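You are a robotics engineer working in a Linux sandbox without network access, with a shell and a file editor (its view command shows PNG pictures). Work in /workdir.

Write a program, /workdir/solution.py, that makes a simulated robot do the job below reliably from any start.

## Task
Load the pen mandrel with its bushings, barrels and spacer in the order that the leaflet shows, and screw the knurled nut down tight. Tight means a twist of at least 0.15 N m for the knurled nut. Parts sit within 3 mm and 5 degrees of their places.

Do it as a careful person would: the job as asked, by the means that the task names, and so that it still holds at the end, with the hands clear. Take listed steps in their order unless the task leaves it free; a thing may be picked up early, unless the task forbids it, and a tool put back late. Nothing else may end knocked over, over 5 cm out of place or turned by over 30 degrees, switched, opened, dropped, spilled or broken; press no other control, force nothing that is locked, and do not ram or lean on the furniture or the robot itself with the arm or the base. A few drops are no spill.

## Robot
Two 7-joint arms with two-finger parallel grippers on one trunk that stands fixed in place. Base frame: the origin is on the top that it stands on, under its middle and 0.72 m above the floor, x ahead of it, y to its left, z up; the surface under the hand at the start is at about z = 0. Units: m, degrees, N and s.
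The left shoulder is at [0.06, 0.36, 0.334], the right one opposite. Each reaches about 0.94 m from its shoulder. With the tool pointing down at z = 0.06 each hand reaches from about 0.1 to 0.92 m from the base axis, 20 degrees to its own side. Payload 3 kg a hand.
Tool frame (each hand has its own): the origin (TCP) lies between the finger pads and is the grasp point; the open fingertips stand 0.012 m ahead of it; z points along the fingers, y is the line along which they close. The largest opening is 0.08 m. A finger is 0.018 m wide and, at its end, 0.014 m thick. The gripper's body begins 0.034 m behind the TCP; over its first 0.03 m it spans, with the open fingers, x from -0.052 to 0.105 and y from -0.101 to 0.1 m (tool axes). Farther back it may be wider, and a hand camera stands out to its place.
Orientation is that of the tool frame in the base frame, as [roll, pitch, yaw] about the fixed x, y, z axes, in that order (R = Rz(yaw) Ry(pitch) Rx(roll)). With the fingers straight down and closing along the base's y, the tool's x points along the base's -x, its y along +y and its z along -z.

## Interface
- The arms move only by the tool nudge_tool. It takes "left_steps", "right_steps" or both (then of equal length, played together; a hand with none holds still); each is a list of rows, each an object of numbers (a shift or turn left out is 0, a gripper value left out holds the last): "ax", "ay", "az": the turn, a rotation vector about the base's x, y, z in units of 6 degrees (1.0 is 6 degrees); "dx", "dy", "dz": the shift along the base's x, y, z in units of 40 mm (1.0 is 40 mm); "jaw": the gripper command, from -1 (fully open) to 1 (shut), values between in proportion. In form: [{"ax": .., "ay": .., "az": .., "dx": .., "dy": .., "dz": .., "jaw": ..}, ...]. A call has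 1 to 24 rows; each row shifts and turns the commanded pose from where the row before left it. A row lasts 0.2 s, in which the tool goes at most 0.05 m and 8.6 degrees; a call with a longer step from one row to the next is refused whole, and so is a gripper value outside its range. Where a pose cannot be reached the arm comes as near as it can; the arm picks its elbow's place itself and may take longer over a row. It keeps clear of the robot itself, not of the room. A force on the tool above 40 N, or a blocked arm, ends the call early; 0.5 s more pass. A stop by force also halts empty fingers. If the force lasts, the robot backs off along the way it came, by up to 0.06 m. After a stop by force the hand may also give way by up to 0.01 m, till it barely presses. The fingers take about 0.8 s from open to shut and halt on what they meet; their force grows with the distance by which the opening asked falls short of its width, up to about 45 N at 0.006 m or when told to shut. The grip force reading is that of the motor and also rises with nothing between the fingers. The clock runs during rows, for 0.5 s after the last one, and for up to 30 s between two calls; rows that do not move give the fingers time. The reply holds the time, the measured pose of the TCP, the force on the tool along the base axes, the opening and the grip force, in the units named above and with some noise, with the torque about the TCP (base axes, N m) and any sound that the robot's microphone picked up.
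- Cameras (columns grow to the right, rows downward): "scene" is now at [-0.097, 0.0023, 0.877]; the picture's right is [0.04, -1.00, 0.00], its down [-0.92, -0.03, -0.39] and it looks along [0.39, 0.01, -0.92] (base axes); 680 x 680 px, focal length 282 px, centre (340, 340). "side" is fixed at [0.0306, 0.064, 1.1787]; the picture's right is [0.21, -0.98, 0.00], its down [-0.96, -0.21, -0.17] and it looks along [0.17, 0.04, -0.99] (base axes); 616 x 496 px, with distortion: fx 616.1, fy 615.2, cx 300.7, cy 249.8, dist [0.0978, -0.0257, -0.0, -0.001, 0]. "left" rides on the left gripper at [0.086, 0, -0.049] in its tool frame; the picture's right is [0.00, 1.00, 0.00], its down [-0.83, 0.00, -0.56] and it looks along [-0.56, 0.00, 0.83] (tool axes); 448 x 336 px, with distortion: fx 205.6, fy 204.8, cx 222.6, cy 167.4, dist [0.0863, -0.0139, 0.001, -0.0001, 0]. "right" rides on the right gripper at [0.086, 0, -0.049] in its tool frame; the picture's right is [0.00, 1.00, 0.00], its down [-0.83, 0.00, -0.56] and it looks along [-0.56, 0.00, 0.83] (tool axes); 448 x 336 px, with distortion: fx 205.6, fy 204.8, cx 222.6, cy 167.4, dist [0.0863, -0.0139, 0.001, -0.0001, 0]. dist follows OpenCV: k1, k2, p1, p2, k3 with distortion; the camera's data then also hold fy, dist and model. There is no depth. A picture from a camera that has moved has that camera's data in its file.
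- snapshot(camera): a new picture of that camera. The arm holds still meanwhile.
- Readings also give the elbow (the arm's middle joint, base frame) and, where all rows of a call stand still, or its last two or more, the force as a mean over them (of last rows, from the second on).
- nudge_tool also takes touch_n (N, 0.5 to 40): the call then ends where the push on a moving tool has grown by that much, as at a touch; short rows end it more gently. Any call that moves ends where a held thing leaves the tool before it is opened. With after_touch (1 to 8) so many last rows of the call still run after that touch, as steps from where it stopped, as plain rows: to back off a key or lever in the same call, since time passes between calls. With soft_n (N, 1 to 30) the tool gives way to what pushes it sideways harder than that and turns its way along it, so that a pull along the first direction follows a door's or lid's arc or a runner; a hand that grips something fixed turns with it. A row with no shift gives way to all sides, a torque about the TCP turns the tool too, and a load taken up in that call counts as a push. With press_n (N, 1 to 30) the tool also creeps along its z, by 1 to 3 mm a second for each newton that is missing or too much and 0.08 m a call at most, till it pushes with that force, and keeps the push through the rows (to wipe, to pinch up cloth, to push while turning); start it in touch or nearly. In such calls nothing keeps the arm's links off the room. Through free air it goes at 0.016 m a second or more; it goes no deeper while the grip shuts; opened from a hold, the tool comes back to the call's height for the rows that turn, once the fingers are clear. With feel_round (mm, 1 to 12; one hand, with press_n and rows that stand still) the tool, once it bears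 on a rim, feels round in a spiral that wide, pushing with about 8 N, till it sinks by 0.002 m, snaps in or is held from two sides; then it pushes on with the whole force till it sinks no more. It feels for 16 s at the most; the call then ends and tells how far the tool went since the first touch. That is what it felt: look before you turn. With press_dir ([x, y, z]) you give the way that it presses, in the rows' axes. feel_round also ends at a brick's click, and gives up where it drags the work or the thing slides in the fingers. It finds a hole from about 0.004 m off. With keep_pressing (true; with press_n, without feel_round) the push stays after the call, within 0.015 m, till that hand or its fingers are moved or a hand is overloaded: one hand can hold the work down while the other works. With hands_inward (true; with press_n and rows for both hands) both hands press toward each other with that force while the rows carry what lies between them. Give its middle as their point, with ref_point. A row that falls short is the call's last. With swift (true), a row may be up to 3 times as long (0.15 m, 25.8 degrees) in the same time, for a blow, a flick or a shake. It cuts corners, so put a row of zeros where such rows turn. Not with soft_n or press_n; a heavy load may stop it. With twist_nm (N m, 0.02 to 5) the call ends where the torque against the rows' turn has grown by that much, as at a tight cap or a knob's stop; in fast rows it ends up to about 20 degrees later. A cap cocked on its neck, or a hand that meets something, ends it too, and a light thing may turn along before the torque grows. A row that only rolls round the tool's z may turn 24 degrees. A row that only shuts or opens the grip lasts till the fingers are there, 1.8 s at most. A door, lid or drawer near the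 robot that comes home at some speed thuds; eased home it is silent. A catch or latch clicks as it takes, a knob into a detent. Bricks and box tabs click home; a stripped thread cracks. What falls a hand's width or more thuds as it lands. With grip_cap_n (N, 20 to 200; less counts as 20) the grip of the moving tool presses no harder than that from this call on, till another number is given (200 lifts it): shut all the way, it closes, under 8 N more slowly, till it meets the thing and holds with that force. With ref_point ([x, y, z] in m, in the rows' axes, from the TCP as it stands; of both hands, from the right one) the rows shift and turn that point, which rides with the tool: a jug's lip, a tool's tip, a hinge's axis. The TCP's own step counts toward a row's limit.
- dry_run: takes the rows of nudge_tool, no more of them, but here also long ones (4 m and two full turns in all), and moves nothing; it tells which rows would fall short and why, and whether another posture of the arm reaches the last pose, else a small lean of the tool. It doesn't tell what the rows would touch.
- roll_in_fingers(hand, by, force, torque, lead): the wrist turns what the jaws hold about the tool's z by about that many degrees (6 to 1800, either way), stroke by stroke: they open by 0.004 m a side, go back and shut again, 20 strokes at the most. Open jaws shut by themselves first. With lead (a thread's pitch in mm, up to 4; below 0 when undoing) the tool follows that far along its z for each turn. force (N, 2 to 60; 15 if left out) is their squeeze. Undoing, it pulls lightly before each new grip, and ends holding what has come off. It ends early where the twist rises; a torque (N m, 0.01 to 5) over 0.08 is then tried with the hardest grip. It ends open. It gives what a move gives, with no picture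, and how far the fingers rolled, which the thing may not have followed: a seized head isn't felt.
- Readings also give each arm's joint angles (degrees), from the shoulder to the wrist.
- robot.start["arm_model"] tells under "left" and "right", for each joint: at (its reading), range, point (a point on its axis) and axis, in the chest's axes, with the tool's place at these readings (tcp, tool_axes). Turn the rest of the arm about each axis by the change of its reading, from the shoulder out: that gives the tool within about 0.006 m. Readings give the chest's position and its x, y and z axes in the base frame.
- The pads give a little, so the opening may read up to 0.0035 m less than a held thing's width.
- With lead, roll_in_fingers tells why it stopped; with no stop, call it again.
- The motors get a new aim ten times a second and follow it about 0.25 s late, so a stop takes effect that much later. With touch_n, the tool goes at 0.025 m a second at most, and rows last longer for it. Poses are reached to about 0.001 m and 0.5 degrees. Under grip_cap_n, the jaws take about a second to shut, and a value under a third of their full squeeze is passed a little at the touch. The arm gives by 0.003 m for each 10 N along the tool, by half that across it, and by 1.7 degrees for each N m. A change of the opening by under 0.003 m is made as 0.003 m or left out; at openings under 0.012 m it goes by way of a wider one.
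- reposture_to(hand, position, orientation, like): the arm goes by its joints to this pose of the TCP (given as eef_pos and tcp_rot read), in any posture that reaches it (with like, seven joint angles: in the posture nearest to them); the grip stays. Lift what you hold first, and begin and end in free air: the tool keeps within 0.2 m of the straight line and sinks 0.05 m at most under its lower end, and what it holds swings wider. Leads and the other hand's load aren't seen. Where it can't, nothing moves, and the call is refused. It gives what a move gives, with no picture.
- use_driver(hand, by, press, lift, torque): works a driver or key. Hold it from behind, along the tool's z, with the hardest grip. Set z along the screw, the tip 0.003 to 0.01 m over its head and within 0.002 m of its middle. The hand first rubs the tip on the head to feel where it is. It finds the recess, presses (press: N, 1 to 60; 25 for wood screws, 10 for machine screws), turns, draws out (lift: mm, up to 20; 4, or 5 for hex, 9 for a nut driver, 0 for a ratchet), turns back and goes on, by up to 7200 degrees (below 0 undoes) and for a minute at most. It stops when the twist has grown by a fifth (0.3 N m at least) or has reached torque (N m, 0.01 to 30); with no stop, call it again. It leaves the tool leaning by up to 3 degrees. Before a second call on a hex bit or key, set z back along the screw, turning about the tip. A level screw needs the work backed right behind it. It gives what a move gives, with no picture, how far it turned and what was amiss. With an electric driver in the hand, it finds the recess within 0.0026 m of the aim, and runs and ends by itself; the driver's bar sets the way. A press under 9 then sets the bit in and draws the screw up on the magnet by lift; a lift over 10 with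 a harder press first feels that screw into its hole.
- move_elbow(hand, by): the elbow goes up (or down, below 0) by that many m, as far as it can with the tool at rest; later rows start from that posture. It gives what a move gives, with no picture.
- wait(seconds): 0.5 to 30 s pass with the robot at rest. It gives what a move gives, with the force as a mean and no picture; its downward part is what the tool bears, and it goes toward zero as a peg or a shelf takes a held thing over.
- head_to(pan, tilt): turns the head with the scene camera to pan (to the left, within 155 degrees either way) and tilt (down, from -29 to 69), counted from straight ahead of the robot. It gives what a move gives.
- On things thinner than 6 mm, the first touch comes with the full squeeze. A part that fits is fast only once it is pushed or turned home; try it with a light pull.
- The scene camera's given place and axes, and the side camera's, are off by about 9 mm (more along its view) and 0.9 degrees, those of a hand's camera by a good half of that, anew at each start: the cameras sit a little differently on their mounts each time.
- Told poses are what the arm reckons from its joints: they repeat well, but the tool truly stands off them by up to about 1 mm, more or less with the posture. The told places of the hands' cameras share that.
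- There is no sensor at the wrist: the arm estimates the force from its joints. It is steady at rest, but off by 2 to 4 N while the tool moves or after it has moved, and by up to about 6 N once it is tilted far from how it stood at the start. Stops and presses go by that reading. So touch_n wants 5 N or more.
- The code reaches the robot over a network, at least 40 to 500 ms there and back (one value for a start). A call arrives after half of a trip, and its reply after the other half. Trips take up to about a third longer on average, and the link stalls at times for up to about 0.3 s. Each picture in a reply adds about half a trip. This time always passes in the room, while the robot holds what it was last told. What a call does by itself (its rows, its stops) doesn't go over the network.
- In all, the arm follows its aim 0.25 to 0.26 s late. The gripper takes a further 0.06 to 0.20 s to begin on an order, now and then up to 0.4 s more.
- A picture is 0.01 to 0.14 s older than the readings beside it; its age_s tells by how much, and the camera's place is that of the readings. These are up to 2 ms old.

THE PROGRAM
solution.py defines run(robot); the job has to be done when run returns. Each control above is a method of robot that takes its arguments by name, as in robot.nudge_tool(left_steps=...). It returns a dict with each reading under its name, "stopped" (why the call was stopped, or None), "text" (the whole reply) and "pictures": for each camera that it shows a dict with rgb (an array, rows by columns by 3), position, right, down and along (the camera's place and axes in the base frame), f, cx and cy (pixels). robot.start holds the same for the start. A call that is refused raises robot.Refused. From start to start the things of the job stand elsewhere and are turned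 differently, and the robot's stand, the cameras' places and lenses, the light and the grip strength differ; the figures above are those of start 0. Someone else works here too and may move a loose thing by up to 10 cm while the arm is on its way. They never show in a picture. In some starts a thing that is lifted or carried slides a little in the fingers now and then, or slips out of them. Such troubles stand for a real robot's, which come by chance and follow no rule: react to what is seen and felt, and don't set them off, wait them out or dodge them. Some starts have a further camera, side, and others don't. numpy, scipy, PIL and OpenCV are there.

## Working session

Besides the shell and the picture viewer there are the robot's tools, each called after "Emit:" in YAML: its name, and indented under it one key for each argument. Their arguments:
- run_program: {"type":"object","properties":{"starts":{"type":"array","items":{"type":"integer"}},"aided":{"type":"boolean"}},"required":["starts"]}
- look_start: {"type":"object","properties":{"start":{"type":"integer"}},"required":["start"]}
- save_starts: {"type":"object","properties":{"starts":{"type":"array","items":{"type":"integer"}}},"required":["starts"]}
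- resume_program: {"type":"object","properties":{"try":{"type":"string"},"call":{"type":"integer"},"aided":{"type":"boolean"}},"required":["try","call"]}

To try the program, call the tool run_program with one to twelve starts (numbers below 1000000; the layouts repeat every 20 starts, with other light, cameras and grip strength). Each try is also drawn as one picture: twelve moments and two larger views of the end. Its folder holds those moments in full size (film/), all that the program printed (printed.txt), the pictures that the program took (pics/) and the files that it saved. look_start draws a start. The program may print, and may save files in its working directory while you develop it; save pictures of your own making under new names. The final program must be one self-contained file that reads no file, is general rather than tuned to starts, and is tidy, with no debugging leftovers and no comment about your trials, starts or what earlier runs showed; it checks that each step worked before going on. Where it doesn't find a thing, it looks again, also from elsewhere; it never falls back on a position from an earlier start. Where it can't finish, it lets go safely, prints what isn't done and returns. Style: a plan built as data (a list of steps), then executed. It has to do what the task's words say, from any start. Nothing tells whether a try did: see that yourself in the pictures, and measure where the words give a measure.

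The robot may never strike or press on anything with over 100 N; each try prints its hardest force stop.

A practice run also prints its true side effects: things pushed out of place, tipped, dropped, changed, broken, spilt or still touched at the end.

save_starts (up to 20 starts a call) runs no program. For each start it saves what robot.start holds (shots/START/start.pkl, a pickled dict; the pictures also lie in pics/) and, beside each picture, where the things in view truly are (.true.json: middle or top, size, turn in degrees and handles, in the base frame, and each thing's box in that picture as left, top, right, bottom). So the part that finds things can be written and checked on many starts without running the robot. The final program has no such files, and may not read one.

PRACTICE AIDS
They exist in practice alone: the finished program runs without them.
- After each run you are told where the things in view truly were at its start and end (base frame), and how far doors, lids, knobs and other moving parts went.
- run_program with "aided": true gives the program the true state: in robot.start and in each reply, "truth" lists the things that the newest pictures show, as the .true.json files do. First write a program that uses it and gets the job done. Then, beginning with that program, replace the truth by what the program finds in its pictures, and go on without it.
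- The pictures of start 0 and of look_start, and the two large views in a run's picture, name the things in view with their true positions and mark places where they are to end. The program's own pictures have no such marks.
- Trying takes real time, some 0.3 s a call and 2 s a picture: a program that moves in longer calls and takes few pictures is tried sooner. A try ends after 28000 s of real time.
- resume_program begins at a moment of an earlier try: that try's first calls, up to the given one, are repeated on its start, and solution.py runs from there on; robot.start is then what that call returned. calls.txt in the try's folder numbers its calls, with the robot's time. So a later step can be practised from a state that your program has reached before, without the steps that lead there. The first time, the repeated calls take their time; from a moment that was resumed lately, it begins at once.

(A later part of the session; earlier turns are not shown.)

Emit:
run_program:
  starts: [201,203,205,211,303,305,311,301]
  aided: true

```text
start 201: the program ran to its end; ended at 841 s after 395 calls; force stops 0; side effects: none; picture: runs/051_start201/film.png
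truly, at the start (base frame, m): steel bushing middle [0.221, 0.095, 0.007], turned 120.0 degrees; long walnut barrel middle [0.252, -0.184, 0.027], turned -16.0 degrees; brass bushing middle [0.207, -0.113, 0.006], turned -118.0 degrees; short maple barrel middle [0.149, 0.195, 0.021], turned 140.0 degrees; steel bushing middle [0.322, -0.18, 0.007], turned -118.0 degrees; mandrel spacer middle [0.144, -0.18, 0.006], turned 37.0 degrees; knurled nut middle [0.305, -0.219, 0.007], turned 180.0 degrees; cherry turning square middle [0.605, 0.03, 0.62], turned -94.0 degrees; oak turning square middle [0.605, -0.05, 0.62], turned -91.0 degrees; cedar turning square middle [0.605, -0.14, 0.62], turned -88.0 degrees; ash turning square middle [0.605, -0.22, 0.62], turned -85.0 degrees; pen mandrel leaflet middle [0.571, -0.113, 0.133], turned -91.0 degrees
truly, at the end (base frame, m): steel bushing middle [0.2, 0.0, 0.041], turned 100.0 degrees; long walnut barrel middle [0.2, 0.0, 0.074], turned 92.0 degrees; brass bushing middle [0.2, 0.0, 0.107], turned -126.0 degrees; short maple barrel middle [0.2, 0.0, 0.133], turned 90.0 degrees; steel bushing middle [0.2, 0.0, 0.161], turned -127.0 degrees; mandrel spacer middle [0.2, 0.0, 0.174], turned 37.0 degrees; knurled nut middle [0.2, 0.0, 0.187], turned 60.0 degrees; ash turning square middle [0.605, -0.22, 0.62], turned -85.0 degrees
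The mandrel is loaded and the nut is tight.

start 203: the program ran to its end; ended at 1064 s after 477 calls; force stops 0; side effects: none; picture: runs/051_start203/film.png
truly, at the start (base frame, m): steel bushing middle [0.223, 0.164, 0.007], turned -77.0 degrees; long walnut barrel middle [0.12, -0.224, 0.027], turned 32.0 degrees; brass bushing middle [0.301, 0.042, 0.006], turned 175.0 degrees; short maple barrel middle [0.15, 0.26, 0.021], turned 148.0 degrees; steel bushing middle [0.279, -0.192, 0.007], turned -22.0 degrees; mandrel spacer middle [0.465, -0.129, 0.006], turned -173.0 degrees; knurled nut middle [0.111, -0.066, 0.007], turned -10.0 degrees; cedar turning square middle [0.605, -0.14, 0.62], turned -88.0 degrees; ash turning square middle [0.605, -0.22, 0.62], turned -85.0 degrees; oak turning square middle [0.605, -0.05, 0.62], turned -91.0 degrees; cherry turning square middle [0.605, 0.03, 0.62], turned -94.0 degrees; pen mandrel leaflet middle [0.533, 0.129, 0.133], turned -79.0 degrees
truly, at the end (base frame, m): steel bushing middle [0.2, 0.0, 0.041], turned -100.0 degrees; long walnut barrel middle [0.2, 0.0, 0.074], turned 1.0 degrees; brass bushing middle [0.2, 0.0, 0.107], turned -175.0 degrees; short maple barrel middle [0.2, 0.0, 0.133], turned 92.0 degrees; steel bushing middle [0.2, 0.0, 0.161], turned -6.0 degrees; mandrel spacer middle [0.2, 0.0, 0.174], turned -5.0 degrees; knurled nut middle [0.2, 0.0, 0.187], turned -149.0 degrees; ash turning square middle [0.605, -0.22, 0.62], turned -85.0 degrees
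The mandrel is loaded and the nut is tight.

start 205: the program ran to its end; ended at 924 s after 430 calls; force stops 0; side effects: none; picture: runs/051_start205/film.png
truly, at the start (base frame, m): steel bushing middle [0.129, 0.038, 0.007], turned 110.0 degrees; long walnut barrel middle [0.071, -0.074, 0.027], turned -78.0 degrees; brass bushing middle [0.167, 0.192, 0.006], turned 44.0 degrees; short maple barrel middle [0.128, 0.266, 0.021], turned -136.0 degrees; steel bushing middle [0.212, -0.09, 0.007], turned -24.0 degrees; mandrel spacer middle [0.141, -0.132, 0.006], turned 166.0 degrees; knurled nut middle [0.136, -0.034, 0.007], turned 163.0 degrees; pen mandrel leaflet middle [0.53, 0.228, 0.133], turned -84.0 degrees; cherry turning square middle [0.605, 0.13, 0.62], turned -94.0 degrees; ash turning square middle [0.605, -0.12, 0.62], turned -85.0 degrees; oak turning square middle [0.605, 0.05, 0.62], turned -91.0 degrees; cedar turning square middle [0.605, -0.04, 0.62], turned -88.0 degrees
truly, at the end (base frame, m): steel bushing middle [0.2, 0.1, 0.041], turned 53.0 degrees; long walnut barrel middle [0.2, 0.1, 0.074], turned -89.0 degrees; brass bushing middle [0.2, 0.1, 0.107], turned -13.0 degrees; short maple barrel middle [0.2, 0.1, 0.133], turned -178.0 degrees; steel bushing middle [0.2, 0.1, 0.161], turned 11.0 degrees; mandrel spacer middle [0.2, 0.1, 0.174], turned 144.0 degrees; knurled nut middle [0.2, 0.1, 0.187], turned -115.0 degrees; pen mandrel leaflet middle [0.53, 0.228, 0.133], turned -84.0 degrees
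The mandrel is loaded and the nut is tight.

start 211: the program ran to its end; ended at 1357 s after 526 calls; force stops 0; side effects: none; picture: runs/051_start211/film.png
truly, at the start (base frame, m): steel bushing middle [0.301, 0.292, 0.007], turned 67.0 degrees; long walnut barrel middle [0.096, -0.125, 0.027], turned -138.0 degrees; brass bushing middle [0.279, 0.34, 0.006], turned 151.0 degrees; short maple barrel middle [0.309, 0.381, 0.021], turned 2.0 degrees; steel bushing middle [0.277, 0.238, 0.007], turned 148.0 degrees; mandrel spacer middle [0.421, -0.038, 0.006], turned 81.0 degrees; knurled nut middle [0.123, 0.058, 0.007], turned 110.0 degrees; cedar turning square middle [0.655, 0.01, 0.62], turned -88.0 degrees; oak turning square middle [0.655, 0.1, 0.62], turned -91.0 degrees; ash turning square middle [0.655, -0.07, 0.62], turned -85.0 degrees; cherry turning square middle [0.655, 0.18, 0.62], turned -94.0 degrees; pen mandrel leaflet middle [0.56, 0.173, 0.133], turned -90.0 degrees
truly, at the end (base frame, m): steel bushing middle [0.25, 0.15, 0.041], turned -27.0 degrees; long walnut barrel middle [0.25, 0.15, 0.074], turned 91.0 degrees; brass bushing middle [0.25, 0.15, 0.107], turned 103.0 degrees; short maple barrel middle [0.25, 0.15, 0.133], turned 2.0 degrees; steel bushing middle [0.25, 0.15, 0.161], turned 99.0 degrees; mandrel spacer middle [0.25, 0.15, 0.174], turned 138.0 degrees; knurled nut middle [0.25, 0.15, 0.187], turned -104.0 degrees
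The mandrel is loaded and the nut is tight.

start 303: the program ran to its end; ended at 1068 s after 435 calls; force stops 0; side effects: none; picture: runs/051_start303/film.png
truly, at the start (base frame, m): steel bushing middle [0.223, 0.164, 0.007], turned -77.0 degrees; long walnut barrel middle [0.12, -0.224, 0.027], turned 32.0 degrees; brass bushing middle [0.301, 0.042, 0.006], turned 175.0 degrees; short maple barrel middle [0.15, 0.26, 0.021], turned 148.0 degrees; steel bushing middle [0.279, -0.192, 0.007], turned -22.0 degrees; mandrel spacer middle [0.465, -0.129, 0.006], turned -173.0 degrees; knurled nut middle [0.111, -0.066, 0.007], turned -10.0 degrees; cherry turning square middle [0.605, 0.03, 0.62], turned -94.0 degrees; oak turning square middle [0.605, -0.05, 0.62], turned -91.0 degrees; ash turning square middle [0.605, -0.22, 0.62], turned -85.0 degrees; cedar turning square middle [0.605, -0.14, 0.62], turned -88.0 degrees; pen mandrel leaflet middle [0.533, 0.129, 0.133], turned -79.0 degrees
truly, at the end (base frame, m): steel bushing middle [0.2, 0.0, 0.161], turned -97.0 degrees; long walnut barrel middle [0.2, 0.0, 0.075], turned 1.0 degrees; brass bushing middle [0.2, 0.0, 0.107], turned 130.0 degrees; short maple barrel middle [0.2, 0.0, 0.133], turned 180.0 degrees; steel bushing middle [0.2, 0.0, 0.041], turned 2.0 degrees; mandrel spacer middle [0.2, 0.0, 0.174], turned -159.0 degrees; knurled nut middle [0.2, 0.0, 0.187], turned 162.0 degrees; ash turning square middle [0.605, -0.22, 0.62], turned -85.0 degrees
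The mandrel is loaded and the nut is tight.

start 305: the program ran to its end; ended at 1136 s after 468 calls; force stops 0; side effects: none; picture: runs/051_start305/film.png
truly, at the start (base frame, m): steel bushing middle [0.129, 0.038, 0.007], turned 110.0 degrees; long walnut barrel middle [0.071, -0.074, 0.027], turned -78.0 degrees; brass bushing middle [0.167, 0.192, 0.006], turned 44.0 degrees; short maple barrel middle [0.128, 0.266, 0.021], turned -136.0 degrees; steel bushing middle [0.212, -0.09, 0.007], turned -24.0 degrees; mandrel spacer middle [0.141, -0.132, 0.006], turned 166.0 degrees; knurled nut middle [0.136, -0.034, 0.007], turned 163.0 degrees; cherry turning square middle [0.605, 0.13, 0.62], turned -94.0 degrees; oak turning square middle [0.605, 0.05, 0.62], turned -91.0 degrees; ash turning square middle [0.605, -0.12, 0.62], turned -85.0 degrees; pen mandrel leaflet middle [0.53, 0.228, 0.133], turned -84.0 degrees; cedar turning square middle [0.605, -0.04, 0.62], turned -88.0 degrees
truly, at the end (base frame, m): steel bushing middle [0.2, 0.1, 0.041], turned 19.0 degrees; long walnut barrel middle [0.2, 0.1, 0.074], turned -88.0 degrees; brass bushing middle [0.2, 0.1, 0.107], turned -23.0 degrees; short maple barrel middle [0.2, 0.1, 0.133], turned -89.0 degrees; steel bushing middle [0.2, 0.1, 0.161], turned -41.0 degrees; mandrel spacer middle [0.2, 0.1, 0.174], turned 143.0 degrees; knurled nut middle [0.2, 0.1, 0.187], turned -128.0 degrees; pen mandrel leaflet middle [0.53, 0.228, 0.133], turned -84.0 degrees
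The mandrel is loaded and the nut is tight.

start 311: the program ran to its end; ended at 1148 s after 522 calls; force stops 1, the hardest at 40 N; side effects: none; picture: runs/051_start311/film.png
truly, at the start (base frame, m): steel bushing middle [0.301, 0.292, 0.007], turned 67.0 degrees; long walnut barrel middle [0.096, -0.125, 0.027], turned -138.0 degrees; brass bushing middle [0.279, 0.34, 0.006], turned 151.0 degrees; short maple barrel middle [0.309, 0.381, 0.021], turned 2.0 degrees; steel bushing middle [0.277, 0.238, 0.007], turned 148.0 degrees; mandrel spacer middle [0.421, -0.038, 0.006], turned 81.0 degrees; knurled nut middle [0.123, 0.058, 0.007], turned 110.0 degrees; pen mandrel leaflet middle [0.56, 0.173, 0.133], turned -90.0 degrees
truly, at the end (base frame, m): steel bushing middle [0.25, 0.15, 0.041], turned 115.0 degrees; long walnut barrel middle [0.25, 0.15, 0.074], turned -88.0 degrees; brass bushing middle [0.25, 0.15, 0.107], turned 102.0 degrees; short maple barrel middle [0.25, 0.15, 0.133], turned 2.0 degrees; steel bushing middle [0.25, 0.15, 0.161], turned 111.0 degrees; mandrel spacer middle [0.25, 0.15, 0.174], turned 145.0 degrees; knurled nut middle [0.25, 0.15, 0.187], turned -59.0 degrees
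The mandrel is loaded and the nut is tight.

start 301: the program ran to its end; ended at 1214 s after 497 calls; force stops 0; side effects: none; picture: runs/051_start301/film.png
truly, at the start (base frame, m): steel bushing middle [0.221, 0.095, 0.007], turned 120.0 degrees; long walnut barrel middle [0.252, -0.184, 0.027], turned -16.0 degrees; brass bushing middle [0.207, -0.113, 0.006], turned -118.0 degrees; short maple barrel middle [0.149, 0.195, 0.021], turned 140.0 degrees; steel bushing middle [0.322, -0.18, 0.007], turned -118.0 degrees; mandrel spacer middle [0.144, -0.18, 0.006], turned 37.0 degrees; knurled nut middle [0.305, -0.219, 0.007], turned 180.0 degrees; oak turning square middle [0.605, -0.05, 0.62], turned -91.0 degrees; cedar turning square middle [0.605, -0.14, 0.62], turned -88.0 degrees; ash turning square middle [0.605, -0.22, 0.62], turned -85.0 degrees; pen mandrel leaflet middle [0.571, -0.113, 0.133], turned -91.0 degrees
truly, at the end (base frame, m): steel bushing middle [0.2, 0.0, 0.041], turned 137.0 degrees; long walnut barrel middle [0.2, 0.0, 0.074], turned -82.0 degrees; brass bushing middle [0.2, 0.0, 0.107], turned -149.0 degrees; short maple barrel middle [0.2, 0.0, 0.133], turned 92.0 degrees; steel bushing middle [0.2, 0.0, 0.161], turned -94.0 degrees; mandrel spacer middle [0.2, 0.0, 0.174], turned -56.0 degrees; knurled nut middle [0.2, 0.0, 0.187], turned 148.0 degrees; ash turning square middle [0.605, -0.22, 0.62], turned -85.0 degrees
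The mandrel is loaded and the nut is tight.
```

```bash
cd /workdir; for s in 201 203 205 211 303 305 311 301; do echo "== $s"; python dev/sum.py 051_start$s | cut -c1-190 | grep -v PARTS | awk '!/HELD/ || !seen[$NF $(NF-1)]++' | head -40; done
```

```text
== 201
117 left square_up 81 ([0.2, -0.001, 0.091, 1.883, 80.0], gap 13 merit -23) 0.6s
117 right square_up 81 ([0.2, -0.001, 0.091, 1.883, 80.0], gap 13 merit -17) 1.0s
172 left square_up 81 ([0.2, -0.001, 0.144, 1.883, 60.0], gap 10 merit -23) 0.5s
172 right square_up 81 ([0.2, -0.001, 0.144, 1.883, 60.0], gap 10 merit -17) 0.6s
390    nut height 0.1782
392 The nut is down on the spacer and withstands a twist of 0.23 N m.
395 The mandrel is loaded and the nut is tight.
395 real s 1148
== 203
105    SLID [ 0.4429 -0.0006  0.5299]
120 left square_up 81 ([0.2, 0.0, 0.091, 1.918, 75.0], gap 10 merit -25) 0.7s
120 right square_up 81 ([0.2, 0.0, 0.091, 1.918, 75.0], gap 10 merit -19) 0.9s
183 left square_up 81 ([0.2, 0.0, 0.144, 1.918, 60.0], gap 10 merit -23) 0.4s
183 right square_up 81 ([0.2, 0.0, 0.144, 1.918, 60.0], gap 10 merit -17) 0.6s
212    outline 0.20
  225 nudg r pick [455.8, -136.6, 149.3] [180.0, 10.2, -140.0] w 0.0 t 496.2 row 7 SLIP
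258 Could not load the spacer: the spacer is not as it was last seen.
306    SLID [ 1.2779 -0.0006  2.7142]
472    nut height 0.179
474 The nut is down on the spacer and withstands a twist of 0.22 N m.
477 The mandrel is loaded and the nut is tight.
477 real s 1380
== 205
25    POSTURE [ 76.  -3.   3. 131.  -5.  81.  -8.] [ 69.  -2.  10. 131.  -5.  81.  -9.]
87 HELD [0.33, -0.052, 0.042] 6.0 0 off model mm [-1.6 -0.1  0.9]
129 HELD [0.318, -0.071, 0.237] -91.0 0 off model mm [2.5 1.  1.8]
129    SLID [1.0066 0.0017 2.7554]
142 left square_up 81 ([0.201, 0.099, 0.091, -88.131, 80.0], gap 13 merit -23) 0.2s
142 right square_up 81 ([0.201, 0.099, 0.091, 1.869, 75.0], gap 10 merit -19) 0.2s
193 HELD [0.162, 0.218, 0.243] -145.0 0 off model mm [-3.7 -0.4  1.2]
193    SLID [-3.485  -0.0307  1.987 ]
210 left square_up 81 ([0.201, 0.099, 0.144, -88.131, 60.0], gap 10 merit -23) 0.5s
210 right square_up 81 ([0.201, 0.099, 0.144, 1.869, 60.0], gap 10 merit -17) 0.9s
228 HELD [0.203, 0.109, 0.248] 12.0 0 off model mm [-1.6  0.7 -1.2]
281 HELD [0.135, -0.033, 0.249] 163.0 0 off model mm [-2.3 -0.7 -0.1]
426    nut height 0.17859999999999998
428 The nut is down on the spacer and withstands a twist of 0.18 N m.
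430 The mandrel is loaded and the nut is tight.
430 real s 1314
== 211
24    POSTURE [ 57.  -3.  15. 131.   7.  81.   9.] [ 51.  -3.  20. 131.   7.  81.   9.]
103 Could not load the long walnut barrel: the right hand ...: it fell short.
112    WAY [[  0.0938  -0.1227   0.088  132.96    10.    ]
112  [  0.0963  -0.1255   0.045  132.96    10.    ]] [ -6.  -6.  -6.  -6.  -6.  -6.  -6.  -6.  -6.  -6.  -6.  -7.  -7.  -7.  -7.  -7.  -8.  -8.  -8.  -9.  -9. -10. -10. -10. -11. -11. -11. -
112 Could not load the long walnut barrel: the right hand's way is not free.
142    SLID [-2.0112 -0.0081  0.5347]
164 HELD [0.31, -0.043, 0.237] 27.0 0 off model mm [-1.6  0.  -0.2]
178 left square_up 81 ([0.25, 0.15, 0.091, -88.055, 75.0], gap 10 merit -25) 0.2s
178 right square_up 81 ([0.25, 0.15, 0.091, -88.055, 80.0], gap 13 merit -19) 0.3s
  229 nudg r pick [311.1, 346.5, 126.4] [-179.9, 20.0, -89.7] w 0.0 t 619.6 row 5 SLIP
285 left square_up 81 ([0.25, 0.15, 0.144, 1.945, 65.0], gap 10 merit -23) 0.4s
285 right square_up 81 ([0.25, 0.15, 0.144, 1.945, 60.0], gap 10 merit -17) 0.7s
356    POSTURE [  35.   -6.    7.  136.   15.   66. -146.] [  41.   -6.    1.  136.   15.   66. -146.]
520    nut height 0.17759999999999998
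522 The nut is down on the spacer and withstands a twist of 0.29 N m.
526 The mandrel is loaded and the nut is tight.
526 real s 1736
== 303
120 left square_up 81 ([0.2, 0.0, 0.091, 1.955, 75.0], gap 10 merit -19) 1.0s
120 right square_up 81 ([0.2, 0.0, 0.091, 1.955, 75.0], gap 10 merit -25) 0.7s
162 HELD [0.237, 0.207, 0.242] 148.0 0 off model mm [1.  0.1 2.2]
162    SLID [ 0.8868 -0.0026  1.0538]
179 left square_up 81 ([0.2, 0.0, 0.144, -88.045, 55.0], gap 10 merit -17) 0.7s
179 right square_up 81 ([0.2, 0.0, 0.144, 1.955, 60.0], gap 10 merit -23) 0.7s
430    nut height 0.17859999999999998
432 The nut is down on the spacer and withstands a twist of 0.18 N m.
435 The mandrel is loaded and the nut is tight.
435 real s 1374
== 305
129 HELD [0.318, -0.066, 0.237] -91.0 0 off model mm [1.3 0.1 1.8]
129    SLID [ 0.563  -0.0036  2.228 ]
142 left square_up 81 ([0.199, 0.1, 0.091, -88.139, 80.0], gap 13 merit -23) 0.4s
142 right square_up 81 ([0.199, 0.1, 0.091, 1.861, 75.0], gap 10 merit -19) 0.5s
190 Could not load the short maple barrel: the left hand ...: it fell short.
252 left square_up 81 ([0.199, 0.1, 0.144, -88.139, 60.0], gap 10 merit -23) 0.5s
252 right square_up 81 ([0.199, 0.1, 0.144, 1.861, 60.0], gap 10 merit -17) 0.7s
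464    nut height 0.179
466 The nut is down on the spacer and withstands a twist of 0.30 N m.
468 The mandrel is loaded and the nut is tight.
468 real s 1520
== 311
105 Could not load the long walnut barrel: the right hand ...: it fell short.
114    WAY [[  0.0946  -0.1226   0.088  133.968   10.    ]
114  [  0.0971  -0.1254   0.045  133.968   10.    ]] [ -6.  -6.  -6.  -6.  -6.  -6.  -6.  -6.  -6.  -7.  -7.  -7.  -7.  -7.  -8.  -8.  -8.  -9.  -9.  -9. -10. -10. -10. -11. -11. -11. -12. -
114 Could not load the long walnut barrel: the right hand's way is not free.
  138 nudg l pick [95.9, -124.7, 45.2] [179.8, 30.0, -24.1] w 0.021 t 353.6 | row 1 the force on the tool passed its limit at 40 N (the readings are from after the stop)
181 left square_up 81 ([0.25, 0.15, 0.091, -88.178, 75.0], gap 10 merit -25) 0.2s
181 right square_up 81 ([0.25, 0.15, 0.091, -88.178, 80.0], gap 13 merit -19) 0.3s
231 HELD [0.312, 0.304, 0.242] 4.0 0 off model mm [-2.1 -0.8  0.5]
233 HELD [0.252, 0.135, 0.244] 2.0 1 off model mm [-2.7 -0.7 -0.9]
  238 nudg r thread_on touch_n=10 [250.8, 149.4, 220.2] [179.8, 20.2, -88.3] w 0.021 t 563.6 | row 6 TOUCH; the commanded pose now lies on the row's line, as far along as the tool got
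238 HELD [0.251, 0.152, 0.209] 2.0 1 off model mm [-2.5 -0.3 -0.9]
  244 nudg r thread_on touch_n=10 [250.5, 150.4, 220.3] [179.8, 20.2, -88.3] w 0.021 t 575.3 | row 6 TOUCH; the commanded pose now lies on the row's line, as far along as the tool got
244 HELD [0.251, 0.153, 0.209] 2.0 0 off model mm [-2.5 -0.6 -0.8]
  250 nudg r thread_on touch_n=10 [249.4, 149.7, 220.1] [179.8, 20.2, -88.3] w 0.021 t 587.0 | row 6 TOUCH; the commanded pose now lies on the row's line, as far along as the tool got
250 HELD [0.25, 0.152, 0.209] 2.0 0 off model mm [-2.3 -0.7 -1.1]
266 left square_up 81 ([0.25, 0.15, 0.144, 1.822, 65.0], gap 10 merit -23) 0.4s
266 right square_up 81 ([0.25, 0.15, 0.144, 1.822, 60.0], gap 10 merit -17) 0.7s
502    nut height 0.1792
504 The nut is down on the spacer and withstands a twist of 0.17 N m.
522 The mandrel is loaded and the nut is tight.
522 real s 1645
== 301
94    POSTURE [ 72.  10.  -2. 118.   0.  52.  52.] [ 66.  10.   5. 118.  -1.  52.  52.]
119 left square_up 81 ([0.2, 0.0, 0.091, 1.939, 80.0], gap 13 merit -17) 1.1s
119 right square_up 81 ([0.2, 0.0, 0.091, 1.939, 80.0], gap 13 merit -23) 0.9s
177 left square_up 81 ([0.2, 0.0, 0.144, -88.061, 55.0], gap 10 merit -17) 0.5s
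177 right square_up 81 ([0.2, 0.0, 0.144, 1.939, 60.0], gap 10 merit -23) 0.4s
195 HELD [0.201, -0.001, 0.247] -93.0 0 off model mm [-1.6  0.1  0.7]
204    outline 0.19
  245 nudg l go [223.5, -49.4, 255.0] [179.8, 0.0, 107.7] w 0.0 t 574.3 heard: thud, thud | row 11 SLIP
252    outline 0.05
  268 nudg l go [390.7, 45.2, 255.2] [179.9, -13.9, 26.4] w 0.0 t 645.4 heard: thud | row 16 SLIP
278 Could not start the nut on the thread: the knurled nut is not as it was last seen.
289 Could not start the nut on the thread: the knurled nut is not as it was last seen.
492    nut height 0.179
494 The nut is down on the spacer and withstands a twist of 0.29 N m.
497 The mandrel is loaded and the nut is tight.
497 real s 1515
```

```bash
cd /workdir; F=1 python dev/sum.py 051_start311 98 146 f | cut -c1-230; cat runs/051_start311/printed.txt | tail -3; ls runs/051_start311/pics | sed -n 20,60p | tr '\n' ' '
```

```text
   98 nudg r go [102.4, -112.6, 254.8] [-179.8, 9.9, 60.0] F [0.6, -0.1, 0.7] Tz -0.13 w 0.0798 t 235.4
   99 repo r go [102.7, -112.7, 254.9] [-179.8, 9.9, 59.9] F [-0.3, -0.1, 0.8] Tz 0.03 w 0.0798 t 236.6
  100 repo r go [102.2, -112.6, 255.0] [-179.8, 9.9, 59.9] F [0.4, 1.2, 0.9] Tz 0.2 w 0.0798 t 237.8
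  101 nudg r pick [102.1, -112.6, 255.1] [-179.8, 9.9, 59.9] F [0.1, 1.0, 0.9] Tz 0.21 w 0.0399 t 239.0
  103 nudg r pick touch_n=12 [97.6, -119.3, 142.9] [-179.8, 10.2, 58.0] F [-0.2, 0.8, -0.4] Tz 0.03 w 0.0399 t 245.6
  105 nudg r pick touch_n=12 [97.5, -119.5, 141.6] [-179.9, 10.2, 58.0] F [-0.2, 0.1, -0.3] Tz 0.0 w 0.0399 t 248.1
105 Could not load the long walnut barrel: the right hand ...: it fell short.
  106 wait r recover [97.6, -119.5, 141.7] [-179.9, 10.2, 58.0] F [0.1, 0.3, -0.1] Tz 0.0 w 0.0399 t 250.6
  107 nudg r rise [131.6, -102.6, 254.8] [-179.9, 10.2, 58.0] F [1.0, 0.8, -0.3] Tz 0.12 w 0.0399 t 252.1
107 right best_take 429 ([0.097, -0.125, 0.045, 132.048, 10.0], gap 21 merit -12) 0.8s
  109 nudg r go [84.9, -111.0, 255.2] [179.8, -10.2, -48.2] F [-0.1, 0.6, 0.3] Tz -0.06 w 0.0399 t 257.6
  110 repo r go [85.2, -110.6, 254.9] [179.8, -10.0, -47.7] F [-0.9, 0.4, -0.4] Tz 0.05 w 0.0399 t 258.9
  111 repo r go [85.3, -111.2, 254.9] [-180.0, -10.1, -47.9] F [0.3, 0.4, 0.5] Tz -0.06 w 0.0399 t 260.2
  112 nudg r pick [85.1, -111.2, 254.9] [-179.9, -10.2, -47.9] F [0.3, 0.2, 0.3] Tz -0.07 w 0.0399 t 260.9
  114 nudg r pick touch_n=12 [91.5, -118.1, 142.8] [179.9, -10.2, -45.8] F [-0.6, 1.8, 0.3] Tz -0.04 w 0.0399 t 269.4
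114    WAY [[  0.0946  -0.1226   0.088  133.968   10.    ]
114  [  0.0971  -0.1254   0.045  133.968   10.    ]] [ -6.  -6.  -6.  -6.  -6.  -6.  -6.  -6.  -6.  -7.  -7.  -7.  -7.  -7.  -8.  -8.  -8.  -9.  -9.  -9. -10. -10. -10. -11. -11. -11. -12. -12. -12. -12. 
114 Could not load the long walnut barrel: the right hand's way is not free.
  116 wait r recover [91.5, -118.1, 142.8] [179.9, -10.2, -45.9] F [-0.6, 1.8, 0.5] Tz -0.03 w 0.0399 t 273.6
  117 nudg r rise [84.3, -133.5, 254.8] [179.9, -10.1, -45.9] F [1.1, 1.5, 0.2] Tz -0.09 w 0.0399 t 275.1
117 right best_take 429 ([0.098, -0.126, 0.045, -34.032, 60.0], gap 7 merit -50) 0.7s
117 left best_take 429 ([0.098, -0.126, 0.045, -214.032, -40.0], gap 13 merit -38) 0.5s
117 right best_take 18837 ([0.1, -0.123, 0.045, 191.968, -35.0], gap 19 merit -33) 23.4s
117 left best_take 18837 ([0.098, -0.126, 0.045, -202.032, -30.0], gap 20 merit -31) 18.6s
117 right withdraw 1 None 0.1s
  119 repo r withdraw [84.7, -133.4, 255.3] [-179.8, -10.1, -46.0] F [0.4, 1.5, -0.2] Tz -0.05 w 0.0399 t 306.5
  120 repo r withdraw [84.1, -133.0, 254.5] [-179.8, -10.1, -46.0] F [0.0, 1.1, -0.3] Tz -0.08 w 0.0399 t 308.0
  121 repo r withdraw [84.5, -133.7, 254.9] [179.9, -10.2, -46.1] F [-0.2, 0.8, 0.2] Tz -0.08 w 0.0399 t 309.6
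  122 nudg r withdraw [131.6, -102.8, 254.7] [-179.9, 10.1, 58.0] F [0.6, 0.7, -0.4] Tz 0.01 w 0.0399 t 313.6
  123 repo r withdraw [131.4, -102.8, 254.9] [-179.9, 10.2, 57.9] F [0.6, 0.2, 0.1] Tz 0.12 w 0.0399 t 314.6
123 right withdraw 1 ([0.38, -0.5, 0.38, -24.0, 0.0], gap 75 merit -1) 0.1s
  124 nudg r withdraw [356.9, -265.4, 327.2] [179.9, 4.4, -93.5] F [-0.1, 0.0, -1.3] Tz 0.01 w 0.0399 t 319.9
  125 nudg r withdraw [379.2, -500.2, 379.4] [-179.9, -0.1, 155.9] F [-0.1, 1.1, -0.2] Tz 0.19 w 0.0399 t 323.9
  126 repo r withdraw [379.6, -500.2, 379.8] [-179.8, -0.1, 156.0] F [-0.2, 0.9, -0.5] Tz 0.15 w 0.0399 t 325.4
  127 repo r withdraw [380.0, -499.9, 380.1] [-180.0, 0.2, 156.1] F [-0.4, 0.6, 0.8] Tz 0.06 w 0.0399 t 326.9
  128 nudg l go [379.9, 44.3, 296.9] [-180.0, 20.1, 53.4] F [0.2, 0.1, 0.9] Tz -0.02 w 0.0801 t 332.1
  129 nudg l go [209.7, -171.9, 254.8] [-179.9, 29.9, -21.8] F [0.6, -1.8, 1.2] Tz -0.09 w 0.0801 t 335.1
  130 repo l go [210.1, -171.7, 255.0] [-179.8, 29.9, -21.9] F [-0.2, -2.7, 1.4] Tz -0.16 w 0.0801 t 336.2
  131 nudg l pick [210.2, -171.6, 255.0] [-179.8, 29.9, -21.9] F [-0.2, -2.7, 1.4] Tz -0.15 w 0.0399 t 337.4
  133 nudg l pick touch_n=12 [148.2, -145.3, 143.5] [-179.7, 30.1, -23.9] F [1.2, -0.7, 1.6] Tz 0.16 w 0.0399 t 344.0
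  135 nudg l pick touch_n=12 [118.8, -133.7, 87.7] [-179.7, 30.1, -21.8] F [1.2, -1.0, 0.2] Tz 0.11 w 0.0399 t 348.4
  137 nudg l pick touch_n=12 [95.8, -124.7, 45.1] [179.8, 30.0, -24.1] F [0.9, -0.4, -0.1] Tz 0.0 w 0.0399 t 352.4
  138 nudg l pick [95.9, -124.7, 45.2] [179.8, 30.0, -24.1] F [0.9, 0.2, 0.6] Tz 0.02 w 0.021 t 353.6 | row 1 the force on the tool passed its limit at 40 N (the readings are from after the stop)
  139 nudg l pick [95.8, -124.7, 45.2] [179.8, 30.0, -24.1] F [0.8, 0.1, 0.5] Tz 0.02 w 0.021 t 354.3
  140 nudg l pick [208.0, -169.8, 255.3] [-179.8, 30.1, -23.9] F [0.5, -2.0, 0.0] Tz -0.01 w 0.021 t 357.5
140 left choose_spot 180 ([0.31, -0.045, 0.045, -150.0, -30.0], gap 36 merit -1) 0.7s
  141 nudg l go [358.6, -17.4, 255.5] [-180.0, 30.1, 30.1] F [1.2, -2.2, 1.3] Tz -0.25 w 0.021 t 362.9
  142 nudg l put_down [328.2, -34.9, 125.5] [-180.0, 30.1, 30.0] F [0.1, 1.0, 0.8] Tz 0.11 w 0.021 t 365.1
  143 nudg l put_down touch_n=12 [317.8, -40.3, 80.6] [-180.0, 30.2, 30.0] F [0.4, -0.3, 0.9] Tz -0.01 w 0.021 t 367.7
143 HELD [0.318, -0.041, 0.062] -60.0 0 off model mm [-0.2  0.7 -0. ]
  145 nudg l put_down touch_n=8 [309.8, -44.9, 45.3] [-180.0, 30.1, 30.0] F [0.2, -0.3, 0.8] Tz 0.1 w 0.021 t 370.2
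  146 nudg l let_go [309.9, -44.9, 45.3] [-180.0, 30.1, 30.0] F [0.2, -0.3, 0.9] Tz 0.1 w 0.0339 t 371.2
The mandrel is loaded and the nut is tight.
031_left.png 034_left.json 034_left.png 038_left.json 038_left.png 043_left.json 043_left.png 054_right.json 054_right.png 058_right.json 058_right.png 062_right.json 062_right.png 067_right.json 067_right.png 074_right.json 074_right.png 078_right.json 078_right.png 081_right.json 081_right.png 085_right.json 085_right.png 089_right.json 089_right.png 092_right.json 092_right.png 094_right.json 094_right.png 099_right.json 099_right.png 101_right.json 101_right.png 117_right.json 117_right.png 125_right.json 125_right.png 127_right.json 127_right.png 132_right.json 132_right.png 
```

```bash
cd /workdir; grep -H "passed its limit" runs/0[345]*/log.txt | sed -E 's/ F \[.* w / w /' | cut -c1-220 | tail -30; ls -d runs/0[345]*/log.txt | wc -l; head -5 runs/049_start200/calls.txt
```

```text
runs/042_start77/log.txt:  221 nudg r let_go [249.8, 150.8, 166.3] [-179.9, 0.0, -105.4] w 0.0254 t 434.2 stops so far: 1, the hardest at 40 N | stopped in row 1 (right hand): the force on the tool passed its limit at 40
runs/046_start110/log.txt:  105 nudg r pick [165.3, 145.2, 47.2] [179.9, 0.3, -147.5] w 0.021 t 244.9 stops so far: 1, the hardest at 40 N | stopped in row 1 (right hand): the force on the tool passed its limit at 40 N (
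runs/046_start115/log.txt:  100 nudg l pick [232.3, -211.6, 46.2] [-179.7, -0.1, 51.5] w 0.021 t 202.3 stops so far: 1, the hardest at 40 N | stopped in row 1 (left hand): the force on the tool passed its limit at 40 N (
runs/047_start135/log.txt:  1392 nudg l pick [-77.9, 589.2, 219.1] [-179.8, -15.2, -17.9] w 0.0356 t 3256.9 stops so far: 1, the hardest at 137 N | stopped in row 3 (left hand): the force on the tool passed its limit at 
runs/047_start135/log.txt:Could not start the nut on the thread: the left hand did not get where it was sent: stopped in row 3 (left hand): the force on the tool passed its limit at 137 N (the readings are from after the
runs/051_start311/log.txt:  138 nudg l pick [95.9, -124.7, 45.2] [179.8, 30.0, -24.1] w 0.021 t 353.6 stops so far: 1, the hardest at 40 N | stopped in row 1 (left hand): the force on the tool passed its limit at 40 N (t
75
1 1.6 s nudge_tool
2 3.6 s nudge_tool
3 4.7 s reposture_to
4 5.8 s head_to
5 5.8 s snapshot
```

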